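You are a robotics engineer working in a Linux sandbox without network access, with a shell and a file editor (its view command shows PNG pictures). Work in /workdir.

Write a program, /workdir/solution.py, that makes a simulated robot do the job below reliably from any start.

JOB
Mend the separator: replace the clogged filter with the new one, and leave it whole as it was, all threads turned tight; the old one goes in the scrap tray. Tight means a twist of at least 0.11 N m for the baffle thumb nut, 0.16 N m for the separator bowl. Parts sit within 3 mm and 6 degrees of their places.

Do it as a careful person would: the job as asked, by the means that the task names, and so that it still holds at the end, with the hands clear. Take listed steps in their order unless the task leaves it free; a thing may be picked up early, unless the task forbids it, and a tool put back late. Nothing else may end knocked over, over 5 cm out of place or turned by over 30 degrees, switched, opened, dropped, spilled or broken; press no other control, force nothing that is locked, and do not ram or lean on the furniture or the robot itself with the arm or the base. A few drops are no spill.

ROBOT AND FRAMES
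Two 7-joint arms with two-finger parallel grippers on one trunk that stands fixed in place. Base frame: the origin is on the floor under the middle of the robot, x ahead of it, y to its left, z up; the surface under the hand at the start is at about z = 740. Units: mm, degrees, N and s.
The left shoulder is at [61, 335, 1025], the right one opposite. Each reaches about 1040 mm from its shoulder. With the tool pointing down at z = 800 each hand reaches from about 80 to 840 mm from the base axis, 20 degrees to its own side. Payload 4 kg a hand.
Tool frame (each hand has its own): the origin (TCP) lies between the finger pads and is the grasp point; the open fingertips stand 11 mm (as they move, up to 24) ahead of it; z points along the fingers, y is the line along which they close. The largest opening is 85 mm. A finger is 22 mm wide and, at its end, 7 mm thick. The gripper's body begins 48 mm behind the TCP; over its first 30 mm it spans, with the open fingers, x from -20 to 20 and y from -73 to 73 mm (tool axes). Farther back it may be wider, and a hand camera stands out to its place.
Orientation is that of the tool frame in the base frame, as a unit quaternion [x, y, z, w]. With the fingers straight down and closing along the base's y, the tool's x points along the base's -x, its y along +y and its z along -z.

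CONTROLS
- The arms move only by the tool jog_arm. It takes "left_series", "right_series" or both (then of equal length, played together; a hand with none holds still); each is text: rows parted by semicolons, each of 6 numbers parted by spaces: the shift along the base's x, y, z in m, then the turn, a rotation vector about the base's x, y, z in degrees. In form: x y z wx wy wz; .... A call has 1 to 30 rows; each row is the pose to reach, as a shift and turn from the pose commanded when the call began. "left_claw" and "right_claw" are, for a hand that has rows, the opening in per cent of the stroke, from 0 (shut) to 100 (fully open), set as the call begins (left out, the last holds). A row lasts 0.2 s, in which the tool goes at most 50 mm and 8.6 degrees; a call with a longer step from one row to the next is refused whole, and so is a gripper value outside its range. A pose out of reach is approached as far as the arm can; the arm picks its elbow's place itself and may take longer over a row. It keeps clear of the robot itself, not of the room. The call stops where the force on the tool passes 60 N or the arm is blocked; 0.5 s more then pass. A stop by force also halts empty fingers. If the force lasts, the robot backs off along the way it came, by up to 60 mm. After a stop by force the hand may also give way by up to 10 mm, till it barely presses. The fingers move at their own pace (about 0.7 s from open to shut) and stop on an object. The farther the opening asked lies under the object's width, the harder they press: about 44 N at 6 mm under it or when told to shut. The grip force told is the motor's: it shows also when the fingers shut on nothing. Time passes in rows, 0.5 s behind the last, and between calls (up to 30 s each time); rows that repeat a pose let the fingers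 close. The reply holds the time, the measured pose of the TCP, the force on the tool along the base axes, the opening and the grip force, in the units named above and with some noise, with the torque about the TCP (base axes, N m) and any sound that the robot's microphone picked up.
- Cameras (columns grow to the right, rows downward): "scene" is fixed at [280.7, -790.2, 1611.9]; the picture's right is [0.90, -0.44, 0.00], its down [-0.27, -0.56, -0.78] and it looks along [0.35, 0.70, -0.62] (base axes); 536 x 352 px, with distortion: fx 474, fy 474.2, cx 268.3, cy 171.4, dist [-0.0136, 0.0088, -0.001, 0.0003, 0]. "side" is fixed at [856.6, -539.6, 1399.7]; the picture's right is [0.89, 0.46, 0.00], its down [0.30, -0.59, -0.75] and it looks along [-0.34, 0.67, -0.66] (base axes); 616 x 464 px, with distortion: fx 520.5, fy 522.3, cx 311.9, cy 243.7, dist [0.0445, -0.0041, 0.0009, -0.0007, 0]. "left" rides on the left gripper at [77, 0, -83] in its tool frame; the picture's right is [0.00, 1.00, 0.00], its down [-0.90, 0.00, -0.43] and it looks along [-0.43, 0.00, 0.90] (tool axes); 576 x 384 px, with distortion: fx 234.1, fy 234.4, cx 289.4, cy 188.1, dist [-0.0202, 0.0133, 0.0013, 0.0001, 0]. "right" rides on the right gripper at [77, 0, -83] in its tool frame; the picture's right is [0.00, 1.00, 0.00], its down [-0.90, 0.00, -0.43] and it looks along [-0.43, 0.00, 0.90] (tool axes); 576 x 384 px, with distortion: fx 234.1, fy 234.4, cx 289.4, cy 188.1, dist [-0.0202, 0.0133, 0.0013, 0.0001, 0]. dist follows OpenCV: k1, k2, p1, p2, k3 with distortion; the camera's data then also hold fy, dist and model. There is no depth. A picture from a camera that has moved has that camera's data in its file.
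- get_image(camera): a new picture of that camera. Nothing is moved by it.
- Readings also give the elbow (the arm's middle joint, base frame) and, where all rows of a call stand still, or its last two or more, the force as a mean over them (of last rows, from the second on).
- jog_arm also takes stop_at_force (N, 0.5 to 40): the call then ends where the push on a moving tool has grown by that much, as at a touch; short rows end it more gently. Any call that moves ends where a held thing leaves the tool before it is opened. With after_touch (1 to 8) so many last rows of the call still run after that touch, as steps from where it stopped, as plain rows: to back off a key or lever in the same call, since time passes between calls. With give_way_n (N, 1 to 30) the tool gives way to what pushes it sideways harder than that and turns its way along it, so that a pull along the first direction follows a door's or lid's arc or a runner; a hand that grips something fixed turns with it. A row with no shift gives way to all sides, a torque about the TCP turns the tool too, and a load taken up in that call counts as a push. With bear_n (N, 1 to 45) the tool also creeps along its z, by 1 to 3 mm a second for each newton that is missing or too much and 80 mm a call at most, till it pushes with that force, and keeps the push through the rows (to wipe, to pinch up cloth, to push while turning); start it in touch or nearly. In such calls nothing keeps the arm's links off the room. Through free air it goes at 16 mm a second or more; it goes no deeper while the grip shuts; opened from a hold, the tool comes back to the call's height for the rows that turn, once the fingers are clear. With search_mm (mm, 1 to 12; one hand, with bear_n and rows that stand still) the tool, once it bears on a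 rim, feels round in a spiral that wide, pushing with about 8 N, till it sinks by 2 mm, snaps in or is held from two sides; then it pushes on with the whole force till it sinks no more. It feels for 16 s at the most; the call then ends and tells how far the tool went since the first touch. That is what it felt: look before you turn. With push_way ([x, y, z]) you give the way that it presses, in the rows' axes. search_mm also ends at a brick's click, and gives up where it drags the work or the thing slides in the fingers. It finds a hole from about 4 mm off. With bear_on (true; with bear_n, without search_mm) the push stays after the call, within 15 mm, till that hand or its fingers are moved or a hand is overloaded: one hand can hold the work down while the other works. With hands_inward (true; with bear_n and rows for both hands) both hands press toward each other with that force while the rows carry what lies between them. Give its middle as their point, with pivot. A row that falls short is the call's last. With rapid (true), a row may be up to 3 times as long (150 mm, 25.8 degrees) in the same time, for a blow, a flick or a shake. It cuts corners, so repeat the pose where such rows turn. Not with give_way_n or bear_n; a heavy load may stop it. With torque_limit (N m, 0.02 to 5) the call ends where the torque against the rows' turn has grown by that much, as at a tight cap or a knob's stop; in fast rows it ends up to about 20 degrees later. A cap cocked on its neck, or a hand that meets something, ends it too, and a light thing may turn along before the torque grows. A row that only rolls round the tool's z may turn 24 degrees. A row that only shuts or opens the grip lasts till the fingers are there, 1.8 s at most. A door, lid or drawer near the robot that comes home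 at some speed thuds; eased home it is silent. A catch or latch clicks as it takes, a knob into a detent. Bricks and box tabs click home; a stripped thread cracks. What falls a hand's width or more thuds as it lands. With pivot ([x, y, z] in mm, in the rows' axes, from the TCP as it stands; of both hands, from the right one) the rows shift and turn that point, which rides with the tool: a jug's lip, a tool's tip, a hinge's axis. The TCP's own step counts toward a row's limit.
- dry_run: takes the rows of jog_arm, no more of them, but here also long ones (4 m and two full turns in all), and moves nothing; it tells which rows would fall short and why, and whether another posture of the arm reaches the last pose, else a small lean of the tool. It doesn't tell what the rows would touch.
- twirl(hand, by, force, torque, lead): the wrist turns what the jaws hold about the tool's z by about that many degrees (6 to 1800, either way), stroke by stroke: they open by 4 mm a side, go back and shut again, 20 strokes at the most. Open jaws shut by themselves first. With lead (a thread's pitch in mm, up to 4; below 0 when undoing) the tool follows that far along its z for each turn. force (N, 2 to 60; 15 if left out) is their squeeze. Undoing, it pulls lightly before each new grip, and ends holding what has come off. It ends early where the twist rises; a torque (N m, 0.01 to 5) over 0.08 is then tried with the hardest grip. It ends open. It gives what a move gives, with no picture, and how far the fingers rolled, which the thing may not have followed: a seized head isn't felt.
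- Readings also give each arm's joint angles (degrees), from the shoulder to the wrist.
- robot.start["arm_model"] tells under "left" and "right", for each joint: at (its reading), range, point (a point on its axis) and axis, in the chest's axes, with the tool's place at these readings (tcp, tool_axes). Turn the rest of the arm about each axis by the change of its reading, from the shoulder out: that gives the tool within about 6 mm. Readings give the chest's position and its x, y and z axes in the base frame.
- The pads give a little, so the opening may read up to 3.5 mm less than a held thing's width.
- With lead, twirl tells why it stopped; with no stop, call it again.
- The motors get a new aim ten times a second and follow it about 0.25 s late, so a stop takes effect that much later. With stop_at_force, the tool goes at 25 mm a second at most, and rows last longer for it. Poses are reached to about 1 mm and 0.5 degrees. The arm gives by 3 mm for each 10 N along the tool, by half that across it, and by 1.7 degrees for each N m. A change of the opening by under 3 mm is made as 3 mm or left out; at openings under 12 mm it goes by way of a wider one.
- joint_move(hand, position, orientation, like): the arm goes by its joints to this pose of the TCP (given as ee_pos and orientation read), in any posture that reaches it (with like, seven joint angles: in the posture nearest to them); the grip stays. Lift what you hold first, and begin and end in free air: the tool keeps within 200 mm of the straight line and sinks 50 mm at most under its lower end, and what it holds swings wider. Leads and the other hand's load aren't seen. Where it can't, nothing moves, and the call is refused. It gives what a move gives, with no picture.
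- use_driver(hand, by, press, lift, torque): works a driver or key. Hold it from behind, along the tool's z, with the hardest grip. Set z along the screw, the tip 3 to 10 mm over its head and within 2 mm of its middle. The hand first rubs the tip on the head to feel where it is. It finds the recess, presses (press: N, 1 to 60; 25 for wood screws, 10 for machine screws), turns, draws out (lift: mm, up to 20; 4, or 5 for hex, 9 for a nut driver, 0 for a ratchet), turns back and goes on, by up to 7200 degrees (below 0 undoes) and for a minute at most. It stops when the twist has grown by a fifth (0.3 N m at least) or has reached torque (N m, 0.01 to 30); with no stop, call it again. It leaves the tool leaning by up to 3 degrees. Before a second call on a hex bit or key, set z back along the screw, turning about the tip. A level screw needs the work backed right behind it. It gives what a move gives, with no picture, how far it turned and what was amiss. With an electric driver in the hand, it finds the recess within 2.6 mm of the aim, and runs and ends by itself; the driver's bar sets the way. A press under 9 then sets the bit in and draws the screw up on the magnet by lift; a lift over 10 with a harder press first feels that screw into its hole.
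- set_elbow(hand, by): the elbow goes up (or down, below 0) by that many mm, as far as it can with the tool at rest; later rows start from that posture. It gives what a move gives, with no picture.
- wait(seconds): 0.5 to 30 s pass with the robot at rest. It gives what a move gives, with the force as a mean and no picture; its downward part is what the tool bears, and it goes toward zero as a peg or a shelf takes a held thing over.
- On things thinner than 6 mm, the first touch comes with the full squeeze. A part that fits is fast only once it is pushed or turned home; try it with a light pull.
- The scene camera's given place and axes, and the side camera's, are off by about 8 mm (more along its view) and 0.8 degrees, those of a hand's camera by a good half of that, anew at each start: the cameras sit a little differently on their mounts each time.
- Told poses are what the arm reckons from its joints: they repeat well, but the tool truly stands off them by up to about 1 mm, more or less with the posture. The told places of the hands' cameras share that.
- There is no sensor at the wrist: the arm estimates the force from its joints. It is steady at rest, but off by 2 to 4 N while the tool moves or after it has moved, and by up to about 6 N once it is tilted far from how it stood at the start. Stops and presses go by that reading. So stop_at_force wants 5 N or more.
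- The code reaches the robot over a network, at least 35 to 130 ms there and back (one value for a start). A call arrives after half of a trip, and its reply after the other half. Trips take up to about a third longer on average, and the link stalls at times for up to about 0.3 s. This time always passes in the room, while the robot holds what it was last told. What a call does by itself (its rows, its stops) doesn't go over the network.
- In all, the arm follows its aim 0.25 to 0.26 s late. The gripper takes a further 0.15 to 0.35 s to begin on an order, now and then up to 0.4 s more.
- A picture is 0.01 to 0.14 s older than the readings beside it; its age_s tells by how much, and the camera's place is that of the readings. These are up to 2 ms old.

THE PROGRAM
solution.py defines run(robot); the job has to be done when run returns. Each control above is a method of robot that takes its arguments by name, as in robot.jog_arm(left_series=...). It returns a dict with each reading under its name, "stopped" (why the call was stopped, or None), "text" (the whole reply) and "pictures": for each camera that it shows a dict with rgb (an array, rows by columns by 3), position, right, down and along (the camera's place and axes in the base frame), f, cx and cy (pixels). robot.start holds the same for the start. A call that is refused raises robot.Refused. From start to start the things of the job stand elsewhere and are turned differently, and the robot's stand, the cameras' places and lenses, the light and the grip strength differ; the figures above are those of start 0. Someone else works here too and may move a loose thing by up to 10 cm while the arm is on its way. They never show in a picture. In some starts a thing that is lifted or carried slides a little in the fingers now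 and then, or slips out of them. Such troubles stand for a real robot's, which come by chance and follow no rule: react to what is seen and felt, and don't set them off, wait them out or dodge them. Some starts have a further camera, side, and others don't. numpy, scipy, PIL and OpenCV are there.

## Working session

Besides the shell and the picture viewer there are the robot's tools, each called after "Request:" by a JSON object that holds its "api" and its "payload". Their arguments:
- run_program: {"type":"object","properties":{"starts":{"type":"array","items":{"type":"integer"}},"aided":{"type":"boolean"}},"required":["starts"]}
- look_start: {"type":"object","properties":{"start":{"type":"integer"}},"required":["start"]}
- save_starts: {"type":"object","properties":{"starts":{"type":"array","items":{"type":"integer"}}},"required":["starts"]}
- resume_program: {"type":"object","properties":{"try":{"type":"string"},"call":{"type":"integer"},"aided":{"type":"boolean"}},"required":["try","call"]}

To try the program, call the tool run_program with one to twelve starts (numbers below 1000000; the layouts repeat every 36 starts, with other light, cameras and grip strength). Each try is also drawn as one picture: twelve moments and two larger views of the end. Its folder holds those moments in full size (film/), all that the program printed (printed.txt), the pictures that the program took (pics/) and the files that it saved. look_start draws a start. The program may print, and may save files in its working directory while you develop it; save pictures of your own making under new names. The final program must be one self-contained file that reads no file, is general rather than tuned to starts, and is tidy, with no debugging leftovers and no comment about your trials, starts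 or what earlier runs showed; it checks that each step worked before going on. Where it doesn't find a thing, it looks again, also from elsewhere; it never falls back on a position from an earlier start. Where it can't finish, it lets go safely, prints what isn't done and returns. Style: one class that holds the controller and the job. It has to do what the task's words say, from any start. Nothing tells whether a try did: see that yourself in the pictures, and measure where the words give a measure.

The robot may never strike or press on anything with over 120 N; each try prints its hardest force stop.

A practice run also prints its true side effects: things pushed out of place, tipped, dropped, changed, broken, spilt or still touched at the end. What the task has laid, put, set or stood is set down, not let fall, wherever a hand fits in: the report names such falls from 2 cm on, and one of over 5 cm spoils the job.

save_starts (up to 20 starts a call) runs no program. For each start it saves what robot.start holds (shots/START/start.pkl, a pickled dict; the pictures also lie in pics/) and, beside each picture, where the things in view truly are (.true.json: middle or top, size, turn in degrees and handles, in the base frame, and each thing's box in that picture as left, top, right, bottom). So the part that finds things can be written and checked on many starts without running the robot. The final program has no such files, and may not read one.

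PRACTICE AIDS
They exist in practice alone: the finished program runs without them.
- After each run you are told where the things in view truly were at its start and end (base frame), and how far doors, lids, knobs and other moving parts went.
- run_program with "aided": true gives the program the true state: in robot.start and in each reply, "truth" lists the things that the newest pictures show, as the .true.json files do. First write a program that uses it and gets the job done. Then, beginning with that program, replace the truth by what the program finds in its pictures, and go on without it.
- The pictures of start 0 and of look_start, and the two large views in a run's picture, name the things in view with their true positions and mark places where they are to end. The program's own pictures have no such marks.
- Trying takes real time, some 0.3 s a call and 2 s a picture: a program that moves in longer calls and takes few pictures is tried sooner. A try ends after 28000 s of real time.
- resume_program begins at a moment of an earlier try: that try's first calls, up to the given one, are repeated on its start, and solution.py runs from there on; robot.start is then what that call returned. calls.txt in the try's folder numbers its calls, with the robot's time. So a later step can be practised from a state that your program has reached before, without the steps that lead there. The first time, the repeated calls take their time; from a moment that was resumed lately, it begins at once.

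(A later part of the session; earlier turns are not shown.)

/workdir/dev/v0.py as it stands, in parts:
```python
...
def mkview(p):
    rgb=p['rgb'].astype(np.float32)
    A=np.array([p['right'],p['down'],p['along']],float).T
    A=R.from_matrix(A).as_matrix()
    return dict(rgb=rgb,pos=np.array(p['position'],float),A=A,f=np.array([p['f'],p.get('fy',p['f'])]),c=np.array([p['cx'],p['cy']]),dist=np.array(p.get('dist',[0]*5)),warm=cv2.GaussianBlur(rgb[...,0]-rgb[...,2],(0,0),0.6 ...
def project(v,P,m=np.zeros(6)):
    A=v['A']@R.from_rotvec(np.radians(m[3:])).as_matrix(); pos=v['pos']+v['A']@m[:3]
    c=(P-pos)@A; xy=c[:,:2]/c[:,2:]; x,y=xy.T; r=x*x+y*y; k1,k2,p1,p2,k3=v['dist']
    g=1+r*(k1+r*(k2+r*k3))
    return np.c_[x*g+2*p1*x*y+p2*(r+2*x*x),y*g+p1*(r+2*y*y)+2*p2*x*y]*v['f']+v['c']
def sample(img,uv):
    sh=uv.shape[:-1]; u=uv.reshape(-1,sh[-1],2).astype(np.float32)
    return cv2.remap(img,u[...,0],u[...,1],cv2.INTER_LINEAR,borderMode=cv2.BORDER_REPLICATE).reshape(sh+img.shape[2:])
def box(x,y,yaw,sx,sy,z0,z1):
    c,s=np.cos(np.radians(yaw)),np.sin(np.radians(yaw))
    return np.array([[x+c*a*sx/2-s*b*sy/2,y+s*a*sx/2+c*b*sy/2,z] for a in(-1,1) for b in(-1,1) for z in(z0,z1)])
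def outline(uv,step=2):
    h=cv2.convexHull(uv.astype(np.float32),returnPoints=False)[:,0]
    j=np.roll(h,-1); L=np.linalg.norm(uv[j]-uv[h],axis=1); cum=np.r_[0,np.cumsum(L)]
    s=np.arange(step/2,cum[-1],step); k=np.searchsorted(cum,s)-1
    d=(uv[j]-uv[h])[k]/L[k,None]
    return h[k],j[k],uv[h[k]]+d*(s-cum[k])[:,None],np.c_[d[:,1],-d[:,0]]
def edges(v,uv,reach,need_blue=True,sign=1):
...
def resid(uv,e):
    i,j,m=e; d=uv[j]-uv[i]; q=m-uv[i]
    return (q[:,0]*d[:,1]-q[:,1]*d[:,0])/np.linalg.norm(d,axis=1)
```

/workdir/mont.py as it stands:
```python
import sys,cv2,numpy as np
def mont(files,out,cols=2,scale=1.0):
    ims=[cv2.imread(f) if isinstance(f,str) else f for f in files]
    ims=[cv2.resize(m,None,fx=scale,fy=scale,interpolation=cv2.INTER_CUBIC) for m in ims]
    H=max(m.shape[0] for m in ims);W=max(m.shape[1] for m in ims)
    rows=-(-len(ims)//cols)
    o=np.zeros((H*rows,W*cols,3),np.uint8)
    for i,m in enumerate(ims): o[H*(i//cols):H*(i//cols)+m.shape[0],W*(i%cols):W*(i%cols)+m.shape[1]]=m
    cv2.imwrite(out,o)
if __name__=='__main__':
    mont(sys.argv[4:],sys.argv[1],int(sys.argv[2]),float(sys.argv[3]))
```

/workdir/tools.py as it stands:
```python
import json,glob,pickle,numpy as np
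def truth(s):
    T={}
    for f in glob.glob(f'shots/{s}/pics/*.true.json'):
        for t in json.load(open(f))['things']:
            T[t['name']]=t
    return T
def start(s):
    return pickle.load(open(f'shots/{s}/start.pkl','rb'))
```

View /workdir/runs/014_start3/film.png

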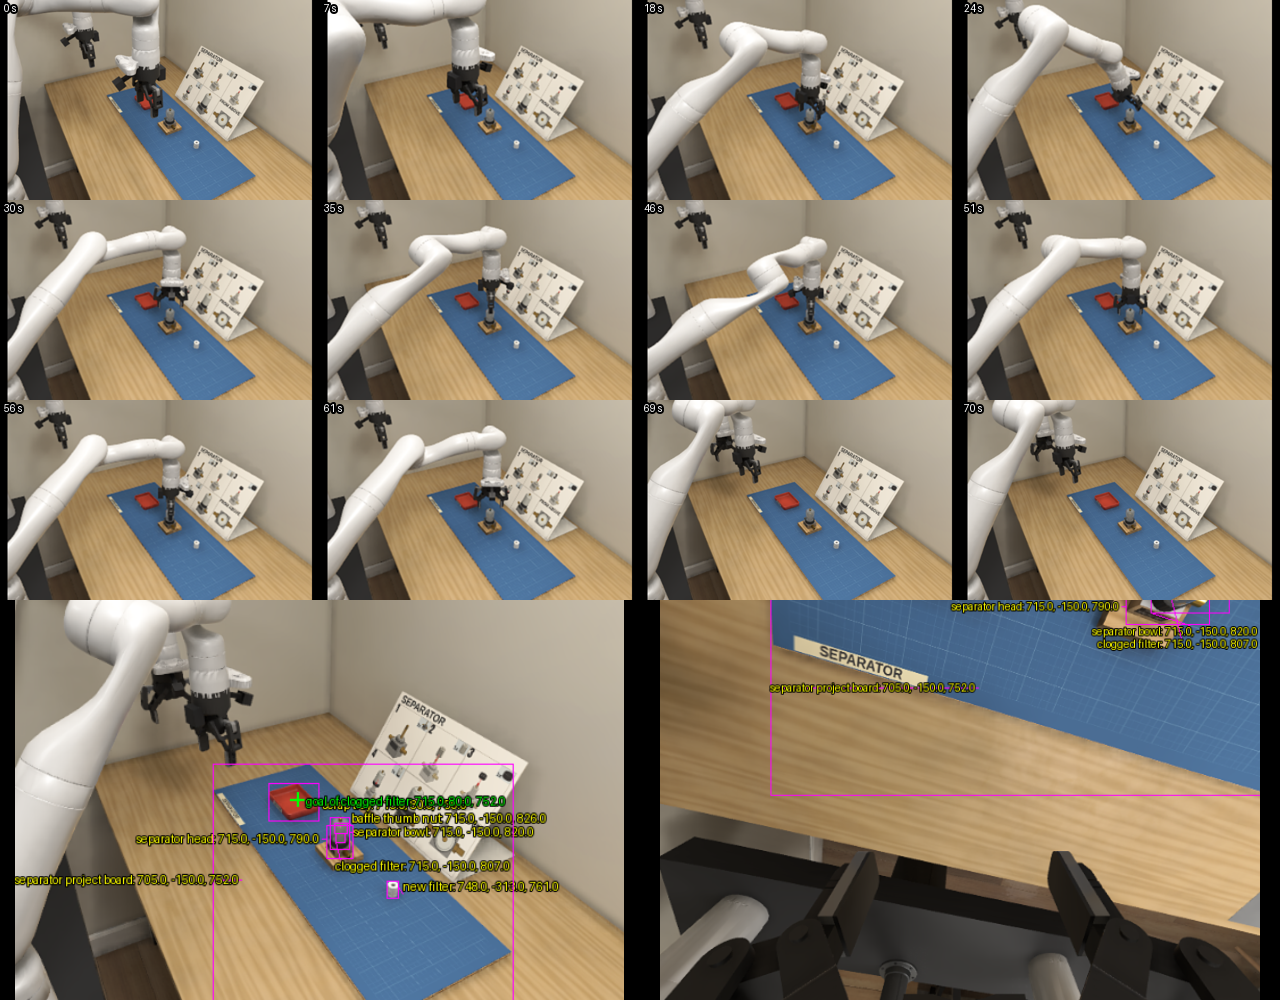

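```bash
cd /workdir && python3 mont.py pics/m.png 3 1.0 shots/{3,6,15,24,5,35}/pics/000_scene.png shots/{18,9,33}/pics/000_side.png
```

```text
(no output)
```

View /workdir/pics/m.png

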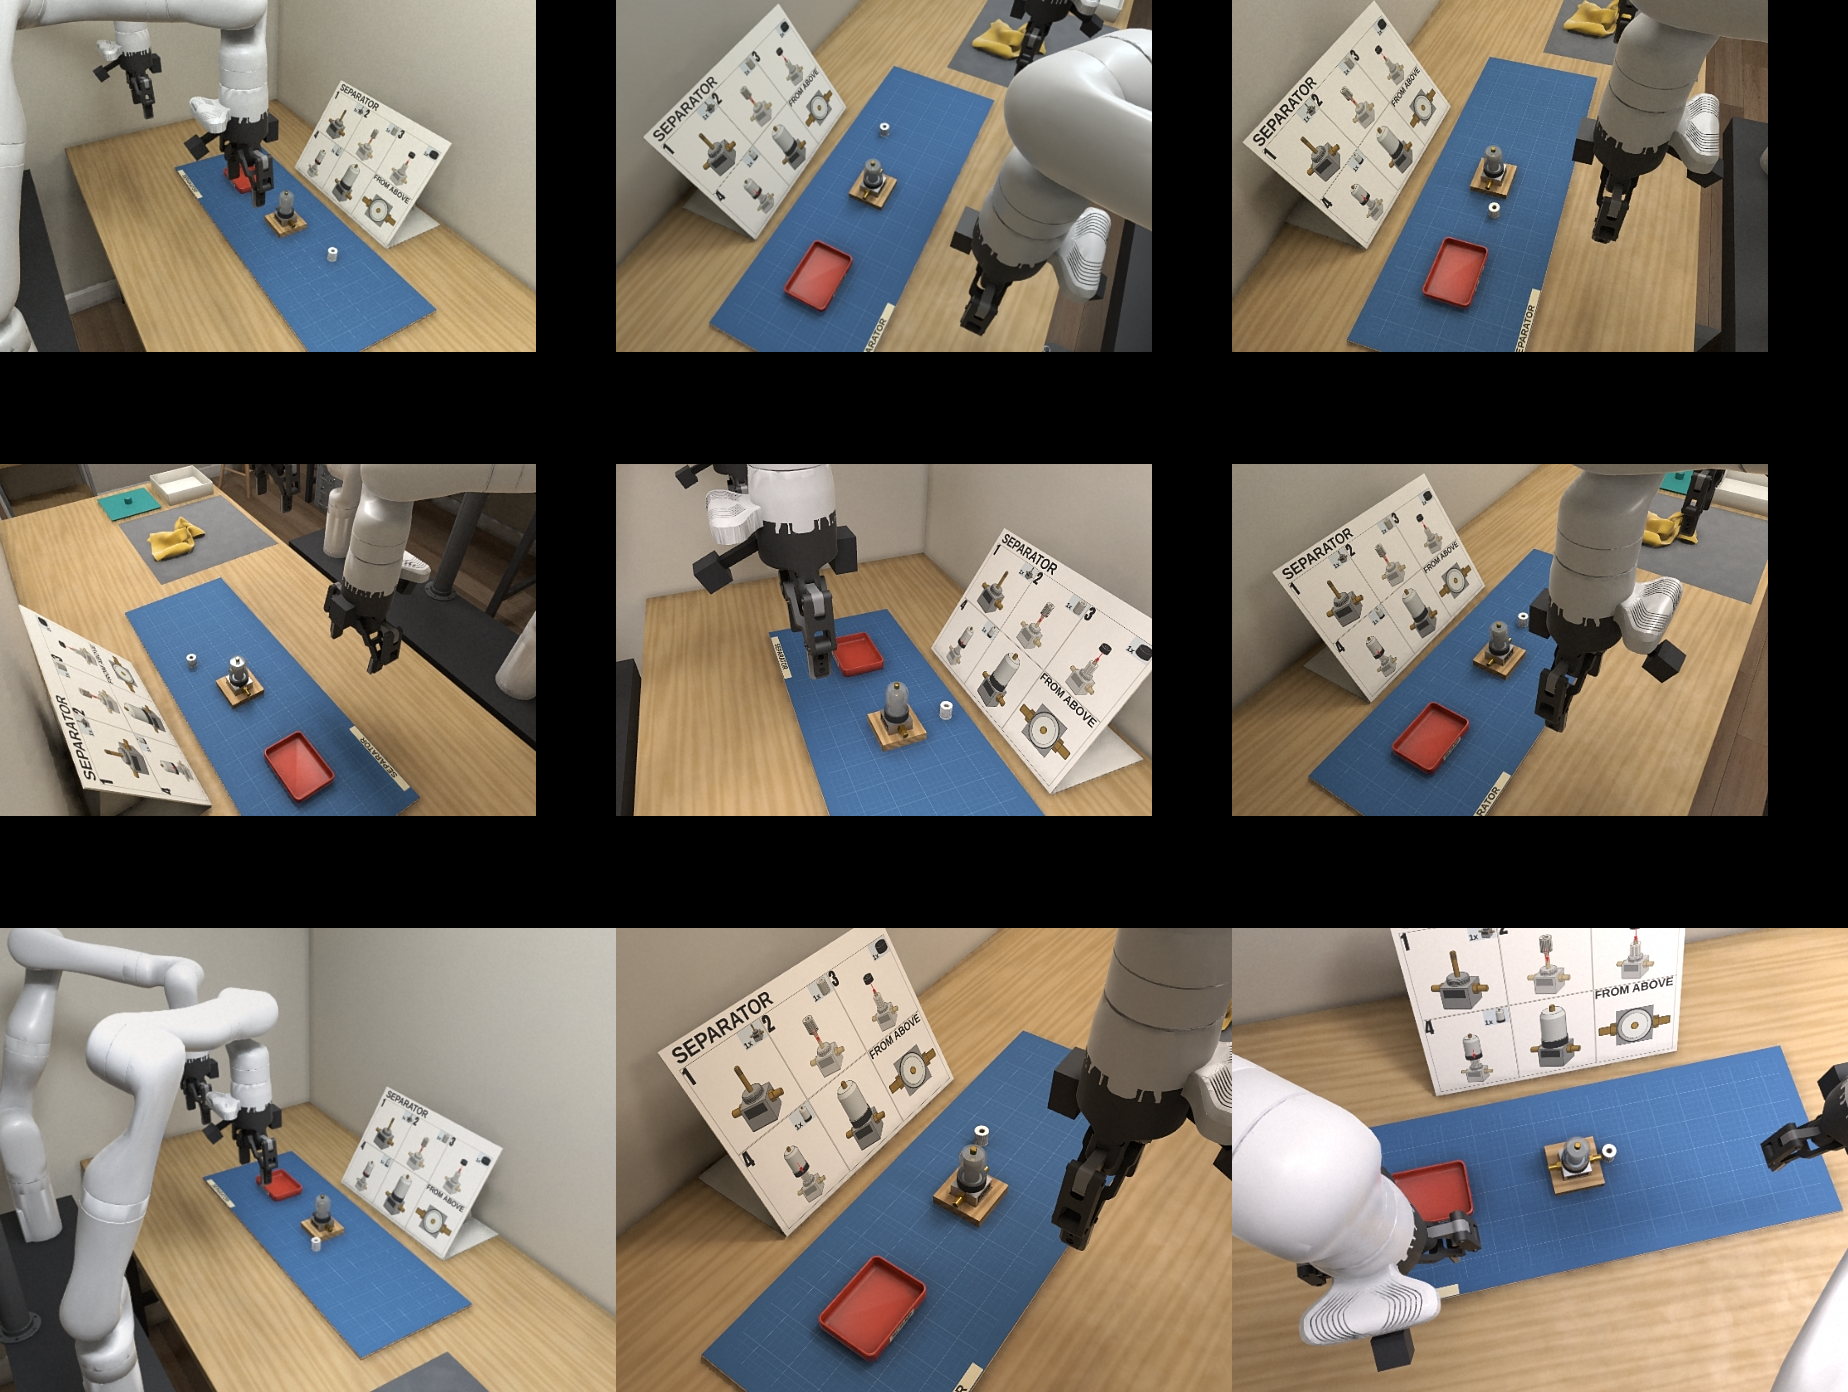

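```bash
cd /workdir && cat > dev/t2.py <<'EOF'
import sys; sys.path[:0]=['.','dev']
from v0 import *
from tools import *
from mont import mont
def hit(v,u,z):
    xy=cv2.undistortPoints(np.array([[u]],float),np.array([[v['f'][0],0,v['c'][0]],[0,v['f'][1],v['c'][1]],[0,0,1]]),v['dist'])[0,0]
    d=v['A']@np.r_[xy,1]; return v['pos']+d*(z-v['pos'][2])/d[2]
for s,c,us in [(3,'scene',[(280,102),(67,151)]),(5,'scene',[(923-616,553-464),(646-616,598-464)]),(18,'side',[(308,1101-928),(83,1161-928)])]:
    v=mkview(start(s)['pictures'][c]); print(s,truth(s)['separator bowl']['centre'],[hit(v,u,740).round() for u in us])
ims=[]
for s,c,h in [(5,'scene','right'),(35,'scene','left'),(0,'side','right'),(33,'side','left')]:
    st=start(s); v=mkview(st['pictures'][c]); r=R.from_quat(st[h+'_orientation']); p=np.array(st[h+'_ee_pos'])
    K=3; im=cv2.resize(st['pictures'][c]['rgb'][...,::-1],None,fx=K,fy=K,interpolation=cv2.INTER_CUBIC)
    for x in range(-80,121,20):
        for z in range(-180,21,20):
            u=(project(v,r.apply([[x,0,z]])+p)[0]+0.5)*K-0.5
            cv2.circle(im,tuple(int(a) for a in u),3 if x%100==0 or z%100==0 else 2,(0,0,255) if x==0 or z==0 else (0,255,0),-1)
    u=(project(v,r.apply([[77,0,-83]])+p)[0]+0.5)*K; cv2.circle(im,tuple(int(a) for a in u),5,(255,0,255),-1)
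    u=(project(v,r.apply([[10,0,-80]])+p)[0]*K).astype(int)
    im=cv2.copyMakeBorder(im,400,400,400,400,0)[u[1]+50:u[1]+750,u[0]+50:u[0]+750]
    ims.append(im)
mont(ims,'pics/m.png',2,1)
EOF
python3 dev/t2.py
```

```text
3 [715.0, -150.0, 820.0] [array([1061.,  481.,  740.]), array([274., 509., 740.])]
5 [615.0, 50.0, 820.0] [array([987., 747., 740.]), array([177., 749., 740.])]
18 [665.0, -50.0, 820.0] [array([1066.,  703.,  740.]), array([240., 677., 740.])]
```

View /workdir/pics/m.png

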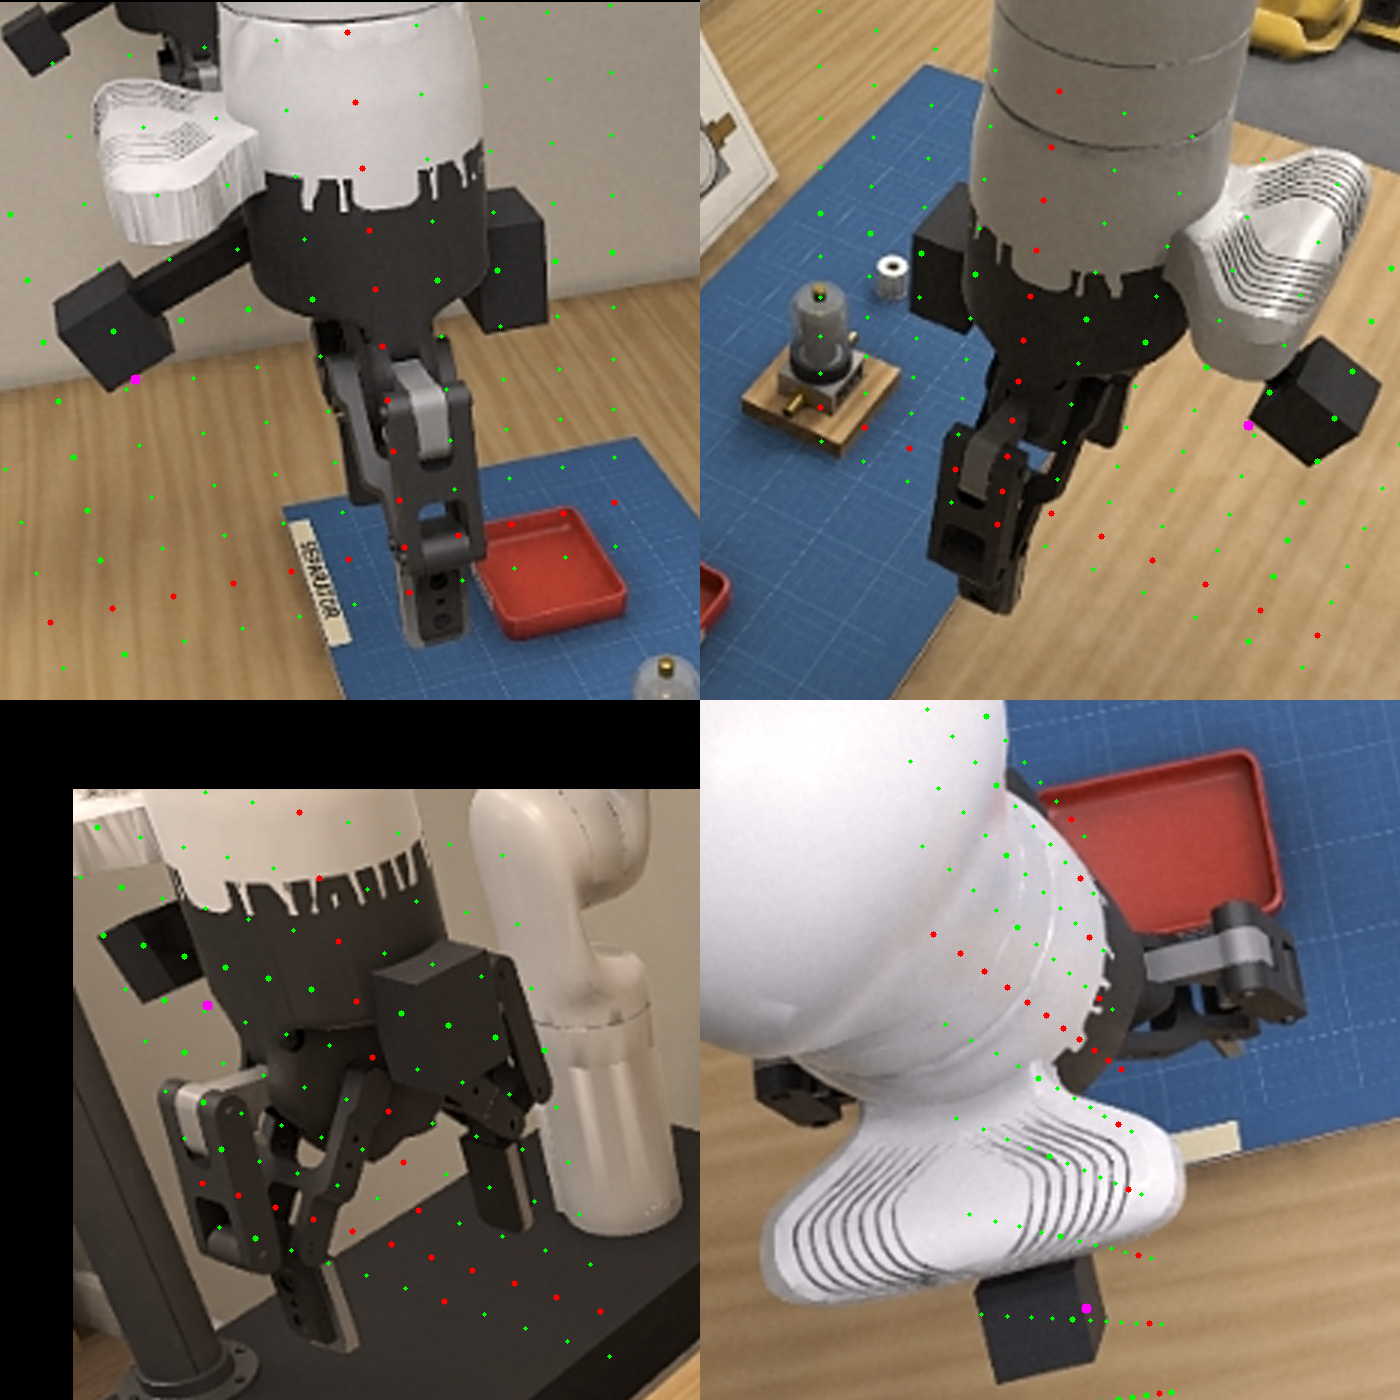

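```bash
cd /workdir && cat > dev/t1.py <<'EOF'
from v0 import *
import sys
np.set_printoptions(precision=2,suppress=True,linewidth=220)
for s in [1,3,8,17,33,35]:
    D=[pickle.load(open(f'../runs/014_start{s}/c{k:02d}.pkl','rb')) for k in range(13)]
    V=[mkview(d['pic']) for d in D]; S=D[0]['truth']['separator bowl']['centre']
    x=np.r_[np.zeros(6),S[0],S[1],0,80.6,0,0,0]
    mod=lambda x:box(x[6],x[7],x[8],x[9],x[9],748+x[11],764+x[11])
    for reach in(14,8,4,2,2):
        E=[edges(v,project(v,mod(x),x[:6]),reach,'wood') for v in V]
        f=lambda x:np.concatenate([resid(project(v,mod(x),x[:6]),e)-x[12] for v,e in zip(V,E)]+[x[:3]/5,x[3:6]/0.5,[x[11]*.3,x[12]*5]])
        r=least_squares(f,x,loss='cauchy',f_scale=reach/4); x=r.x
    print(s,'mount',x[:6],'blk',x[6:8]-S[:2],x[8:],'rms',np.array([np.median(abs(resid(project(v,mod(x),x[:6]),e)-x[12]))*1.48 for v,e in zip(V,E)]))
    O=[]
    for v,e in zip(V,E):
        r=least_squares(lambda d:resid(project(v,mod(x)+[d[0],d[1],0],x[:6]),e)-x[12],[0,0],loss='cauchy',f_scale=.5); O.append(np.r_[r.x,np.median(abs(r.fun))*1.48])
    print(np.array(O).T)
EOF
cd dev && time python3 t1.py
```

```text
1 mount [ 4.94  0.09 -1.23 -0.41 -0.06 -0.08] blk [ 0.77 -0.74] [      0.12      80.47 -265635.44       0.49       0.07] rms [0.23 0.37 0.12 0.18 0.41 0.27 0.37 0.14 0.52 0.41 0.63 0.59 0.78]
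[[-0.01  0.16  0.02 -0.02 -0.33  0.07 -0.66  0.01  0.12  0.1  -0.38 -0.18  0.33]
 [ 0.02 -0.29 -0.1   0.02  0.18 -0.45  0.15  0.23  0.53  0.31  0.1  -0.39 -0.74]
 [ 0.23  0.26  0.11  0.18  0.22  0.11  0.17  0.2   0.2   0.1   0.15  0.13  0.12]]
3 mount [-0.9  -4.76 -3.2  -0.04  0.03  0.26] blk [ 0.05 -0.89] [     0.04     80.95 162364.25      2.11      0.06] rms [0.21 0.6  0.29 0.26 0.63 0.14 0.36 0.35 0.54 0.23 0.34 0.24 0.13]
[[-0.02  0.26  0.11 -0.02 -0.34  0.07 -0.71  0.04  0.54 -0.03 -0.12 -0.07 -0.01]
 [ 0.24 -0.31 -0.2   0.02  0.35 -0.06 -0.08 -0.4   0.17  0.    0.04  0.06 -0.1 ]
 [ 0.24  0.38  0.21  0.26  0.3   0.18  0.26  0.4   0.26  0.27  0.23  0.14  0.15]]
8 mount [ -2.42   0.94 -16.35   0.27   0.17  -0.01] blk [-0.28 -0.14] [    -0.02     80.69 404341.89      0.41      0.03] rms [0.2  0.28 0.22 0.13 0.41 0.11 0.44 0.39 0.58 0.25 0.12 0.26 0.43]
[[ 0.08  0.14  0.05 -0.   -0.61  0.04 -0.68 -0.15  0.06 -0.1  -0.02 -0.04  0.19]
 [ 0.09 -0.15 -0.15  0.02  0.15  0.04  0.22 -0.43  0.42  0.14 -0.16 -0.12 -0.28]
 [ 0.18  0.24  0.1   0.14  0.12  0.1   0.12  0.24  0.12  0.12  0.16  0.15  0.09]]
17 mount [-4.73 -0.02 -1.64  0.28  0.07 -0.07] blk [ 1.41 -0.27] [      0.11      80.25 -413404.38       2.61       0.34] rms [0.25 0.33 0.23 0.25 0.53 0.43 0.34 0.42 0.33 0.3  0.3  0.27 0.21]
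[[-0.05  0.08  0.08 -0.08 -0.72 -0.29 -0.83  0.17  0.24 -0.    0.12 -0.19  0.02]
 [ 0.1   0.09  0.09  0.25  0.15  0.14 -0.08 -0.78  0.05 -0.22  0.04  0.07 -0.25]
 [ 0.22  0.23  0.14  0.2   0.27  0.15  0.19  0.23  0.18  0.12  0.16  0.23  0.12]]
33 mount [1.99 1.77 0.28 0.04 0.53 0.24] blk [-0.13 -0.82] [       0.04       80.76 -1565563.35        2.24        0.  ] rms [0.25 0.49 0.15 0.5  0.87 0.13 0.35 0.35 0.3  0.2  0.21 0.25 0.33]
[[ 0.04  0.26  0.02 -0.12 -0.44 -0.08 -0.4   0.11  0.44 -0.06  0.01 -0.13  0.06]
 [-0.03  0.1   0.02  0.37  0.56  0.1  -0.06 -0.36  0.01  0.03 -0.07 -0.04 -0.28]
 [ 0.22  0.33  0.14  0.28  0.27  0.12  0.22  0.28  0.16  0.2   0.23  0.18  0.17]]
35 mount [-1.93  2.98  0.57 -0.31 -0.17 -0.02] blk [-0.04 -0.16] [     -0.13      80.35 1560890.53       0.78       0.29] rms [0.16 0.2  0.19 0.25 0.42 0.4  0.15 0.37 0.39 0.19 0.22 0.17 0.18]
[[ 0.07 -0.01  0.03 -0.08 -0.97  0.44 -0.05 -0.71 -0.2   0.06  0.21  0.07 -0.1 ]
 [-0.16  0.09  0.2  -0.13 -0.17 -0.11  0.12 -0.08 -0.24  0.09  0.03  0.07  0.07]
 [ 0.09  0.2   0.15  0.23  0.22  0.17  0.15  0.22  0.1   0.13  0.17  0.15  0.13]]
real	0m3.326s
user	0m6.109s
sys	0m0.116s
```

```bash
cd /workdir && python3 -c "
import pickle,cv2
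from mont import mont
ims=[pickle.load(open(f'runs/014_start{s}/c{k:02d}.pkl','rb'))['pic']['rgb'][100:310,200:380,::-1] for s,k in [(1,4),(35,4),(17,9),(35,3)]]
ims+=[cv2.imread('runs/007_start0/a9.png')[100:310,200:380],cv2.imread('runs/007_start0/a10.png')[100:310,200:380]]
mont(ims,'pics/m.png',3,3.5)
"
```

```text
(no output)
```

View /workdir/pics/m.png

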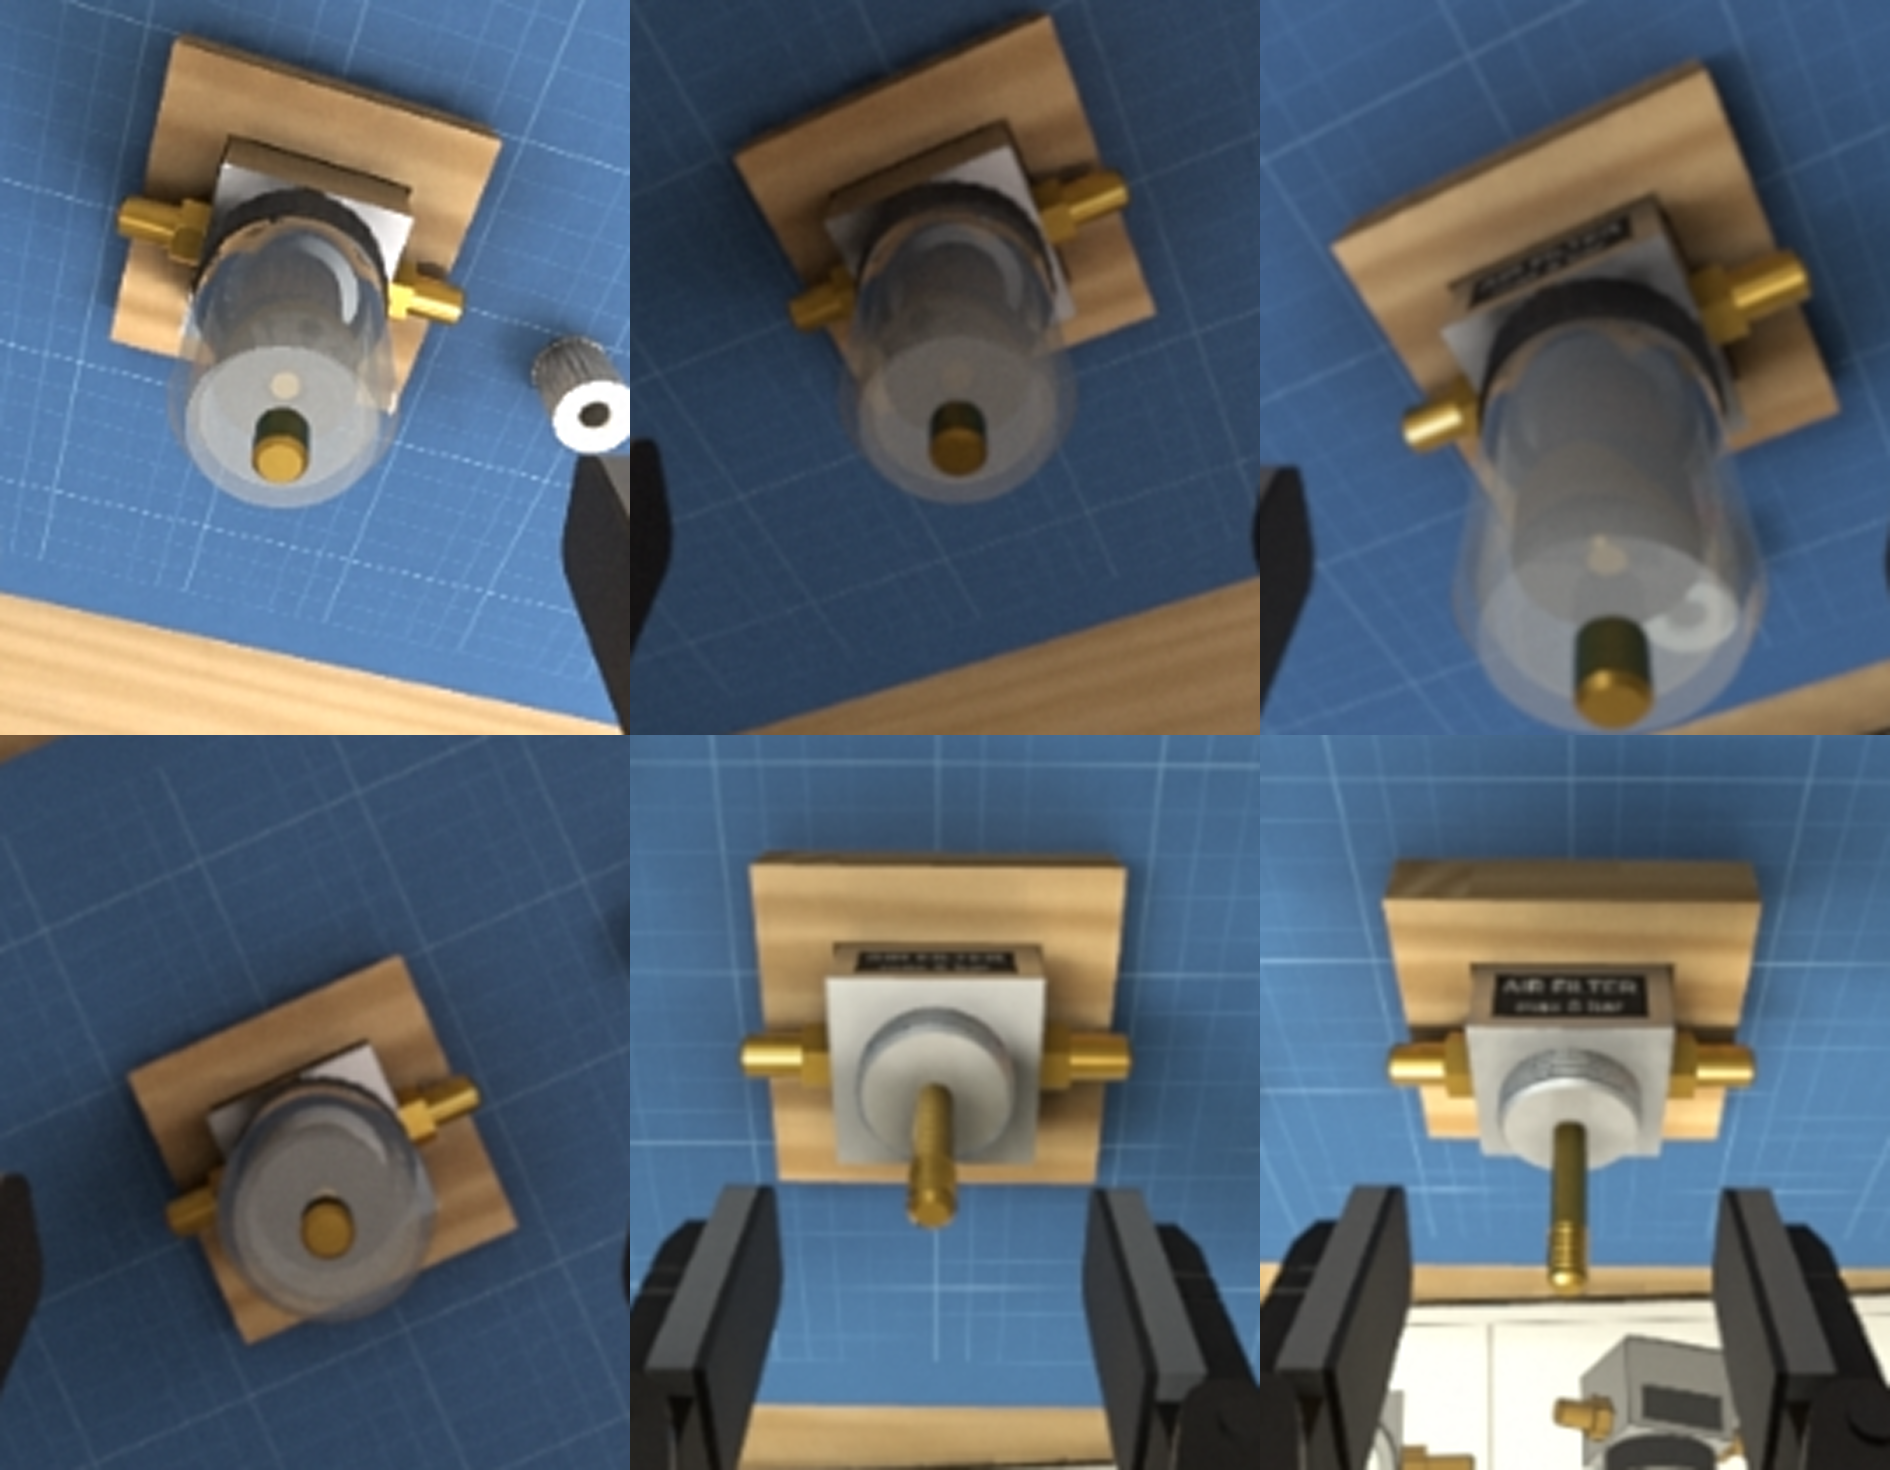

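```bash
cd /workdir/dev && cat >> v0.py <<'EOF'
def edges2(v,uv,reach,wts,need=None,step=2):
    i,j,p,n=outline(uv,step)
    t=np.arange(-reach-3,reach+3.01,0.5)
    if 'sm' not in v: v['sm']=cv2.GaussianBlur(v['rgb'],(0,0),0.6)
    prof=sample(v['sm'],p[:,None]+t[None,:,None]*n[:,None])@np.array(wts,np.float32)
    g=prof[:,4:]-prof[:,:-4]; tg=t[2:-2]
    k=np.argmax((g*np.exp(-0.5*(tg/(reach*1.0))**2))[:,4:-4],axis=1)+4
    r=np.arange(len(k))
    for _ in range(2):
        k=np.clip(k+(g[r,k+1]>g[r,k])-(g[r,k-1]>g[r,k])*1,4,g.shape[1]-5)
    w=np.maximum(g[r[:,None],k[:,None]+np.arange(-4,5)]-0.35*g[r,k][:,None],0)+1e-9
    off=tg[k]+0.5*(w@np.arange(-4,5))/w.sum(1)
    m=p+off[:,None]*n
    ok=g[r,k]>8
    H,W=v['warm'].shape
    ok&=(m[:,0]>4)&(m[:,0]<W-5)&(m[:,1]>4)&(m[:,1]<H-5)
    if need:
        o=sample(v['sm'],(m+3*n)[None])[0]; ins=sample(v['sm'],(m-2.5*n)[None])[0]
        if need!='brass': ok&=(o[:,2]-o[:,0])/(o[:,2]+o[:,0]+10)>0.17
        if need in('wood','brass'): ok&=(ins[:,0]-ins[:,2])/(ins[:,2]+ins[:,0]+10)>0.12
    return i[ok],j[ok],m[ok]
def cyl(x,y,r,z0,z1,n=32):
    a=np.arange(n)*2*np.pi/n
    return np.concatenate([np.c_[x+r*np.cos(a),y+r*np.sin(a),np.full(n,z)] for z in(z0,z1)])
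EOF
cat > t1.py <<'EOF'
from v0 import *
import sys
np.set_printoptions(precision=2,suppress=True,linewidth=220)
for s in [1,3,8,17,33,35]:
    D=[pickle.load(open(f'../runs/014_start{s}/c{k:02d}.pkl','rb')) for k in range(13)]
    V=[mkview(d['pic']) for d in D]; S=D[0]['truth']['separator bowl']['centre']
    x=np.r_[np.zeros(6),S[0],S[1],0,80.6,16,0,0]
    mod=lambda x:box(x[6],x[7],x[8],x[9],x[9],764-x[10]+x[11],764+x[11])
    for reach in(14,8,4,2,2):
        E=[edges2(v,project(v,mod(x),x[:6]),reach,(-float(sys.argv[1]),0,1),'wood') for v in V]
        f=lambda x:np.concatenate([resid(project(v,mod(x),x[:6]),e)-x[12] for v,e in zip(V,E)]+[x[:3]/5,x[3:6]/0.5,[x[11]*.3,x[12]*5,(x[10]-16)*.3]])
        r=least_squares(f,x,loss='cauchy',f_scale=reach/4); x=r.x
    print(s,'mount',x[:6],'blk',x[6:8]-S[:2],x[8:],'rms',np.array([np.median(abs(resid(project(v,mod(x),x[:6]),e)-x[12]))*1.48 for v,e in zip(V,E)]))
    O=[]
    for v,e in zip(V,E):
        r=least_squares(lambda d:resid(project(v,mod(x)+[d[0],d[1],0],x[:6]),e)-x[12],[0,0],loss='cauchy',f_scale=.5); O.append(np.r_[r.x,np.median(abs(r.fun))*1.48])
    print(np.array(O).T)
EOF
python3 t1.py 0.5
```

```text
1 mount [ 3.93  1.67 -1.49 -0.16  0.25  0.07] blk [ 0.85 -0.67] [-0.07 80.17  8.71 -0.05  1.04] rms [0.59 0.55 0.67 0.46 0.58 0.68 0.54 0.93 0.26 0.41 0.36 0.73 0.88]
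[[-0.31  0.34  0.09 -0.03 -0.17 -0.19 -0.27  0.49 -0.04  0.19 -0.13 -0.29  0.34]
 [ 0.03 -0.   -0.15  0.23  0.2  -0.54  0.14  0.57  0.86  0.23 -0.03 -0.19 -0.62]
 [ 0.47  0.39  0.67  0.45  0.44  0.43  0.33  0.27  0.22  0.4   0.48  0.49  0.35]]
3 mount [-0.8  -2.98 -2.98  0.33  0.06  0.33] blk [ 0.25 -0.77] [-0.17 80.33  9.86  1.25  1.19] rms [0.36 0.51 0.38 0.57 0.39 0.47 0.43 0.49 0.35 0.33 0.69 0.56 0.4 ]
[[-0.09  0.29  0.07 -0.03  0.07  0.04 -0.08  0.31  0.02 -0.08  0.18 -0.11  0.07]
 [ 0.18 -0.03 -0.11  0.2   0.05 -0.18  0.3  -0.06  0.53 -0.06 -0.25  0.3  -0.04]
 [ 0.43  0.48  0.45  0.54  0.39  0.38  0.37  0.63  0.45  0.24  0.73  0.58  0.33]]
8 mount [ -2.36   3.27 -16.28   0.7    0.18   0.12] blk [-0.12  0.07] [-0.21 80.44  8.65 -0.2   0.9 ] rms [0.58 0.49 0.65 0.63 0.64 0.46 0.62 0.45 0.58 0.34 0.7  0.71 0.54]
[[-0.19  0.23  0.19 -0.09 -0.36 -0.12 -0.24  0.22 -0.19  0.03  0.08  0.05  0.17]
 [ 0.26  0.04 -0.12  0.29  0.1  -0.13  0.15 -0.12  0.78  0.23 -0.46  0.39 -0.28]
 [ 0.58  0.42  0.63  0.55  0.47  0.41  0.4   0.26  0.33  0.41  0.45  0.61  0.41]]
17 mount [-4.64  1.28 -1.81  0.54  0.07  0.05] blk [ 1.56 -0.11] [-0.09 79.8  10.74  1.92  1.41] rms [0.38 0.45 0.38 0.59 0.42 0.34 0.42 0.45 0.3  0.36 0.54 0.47 0.5 ]
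[[-0.12  0.27  0.08 -0.06  0.06 -0.21 -0.05  0.14 -0.1   0.04  0.23 -0.09  0.04]
 [ 0.08  0.09  0.03  0.33  0.01  0.04  0.17 -0.25  0.26 -0.18 -0.2   0.32 -0.26]
 [ 0.33  0.38  0.39  0.41  0.38  0.38  0.36  0.42  0.33  0.29  0.54  0.39  0.36]]
33 mount [0.95 2.26 0.4  0.11 0.91 0.15] blk [-0.05 -0.68] [ 0.14 79.5  12.19  1.06  1.42] rms [0.41 0.57 0.49 0.53 0.61 0.54 0.41 0.47 0.56 0.31 0.66 0.56 0.45]
[[-0.07  0.03  0.03 -0.12  0.19 -0.3   0.06  0.11  0.23 -0.01 -0.32 -0.06 -0.01]
 [-0.02  0.09  0.16  0.15 -0.08  0.02  0.17  0.    0.6   0.31 -0.24  0.14 -0.24]
 [ 0.41  0.53  0.42  0.49  0.55  0.54  0.44  0.56  0.41  0.34  0.26  0.53  0.32]]
35 mount [-2.51  3.15 -0.13 -0.31 -0.03  0.01] blk [0.01 0.08] [-0.13 81.69  9.83 -0.41  0.57] rms [0.55 0.75 0.4  0.54 0.54 0.47 0.43 0.6  0.48 0.52 0.8  0.51 0.35]
[[-0.13  0.23  0.21  0.03 -0.12  0.04 -0.08 -0.12 -0.23  0.03  0.54  0.03 -0.01]
 [-0.02  0.27 -0.01  0.11  0.16  0.23 -0.12 -0.05 -0.1  -0.38 -0.11 -0.03  0.13]
 [ 0.5   0.79  0.31  0.51  0.45  0.31  0.35  0.54  0.49  0.52  0.8   0.52  0.29]]
```

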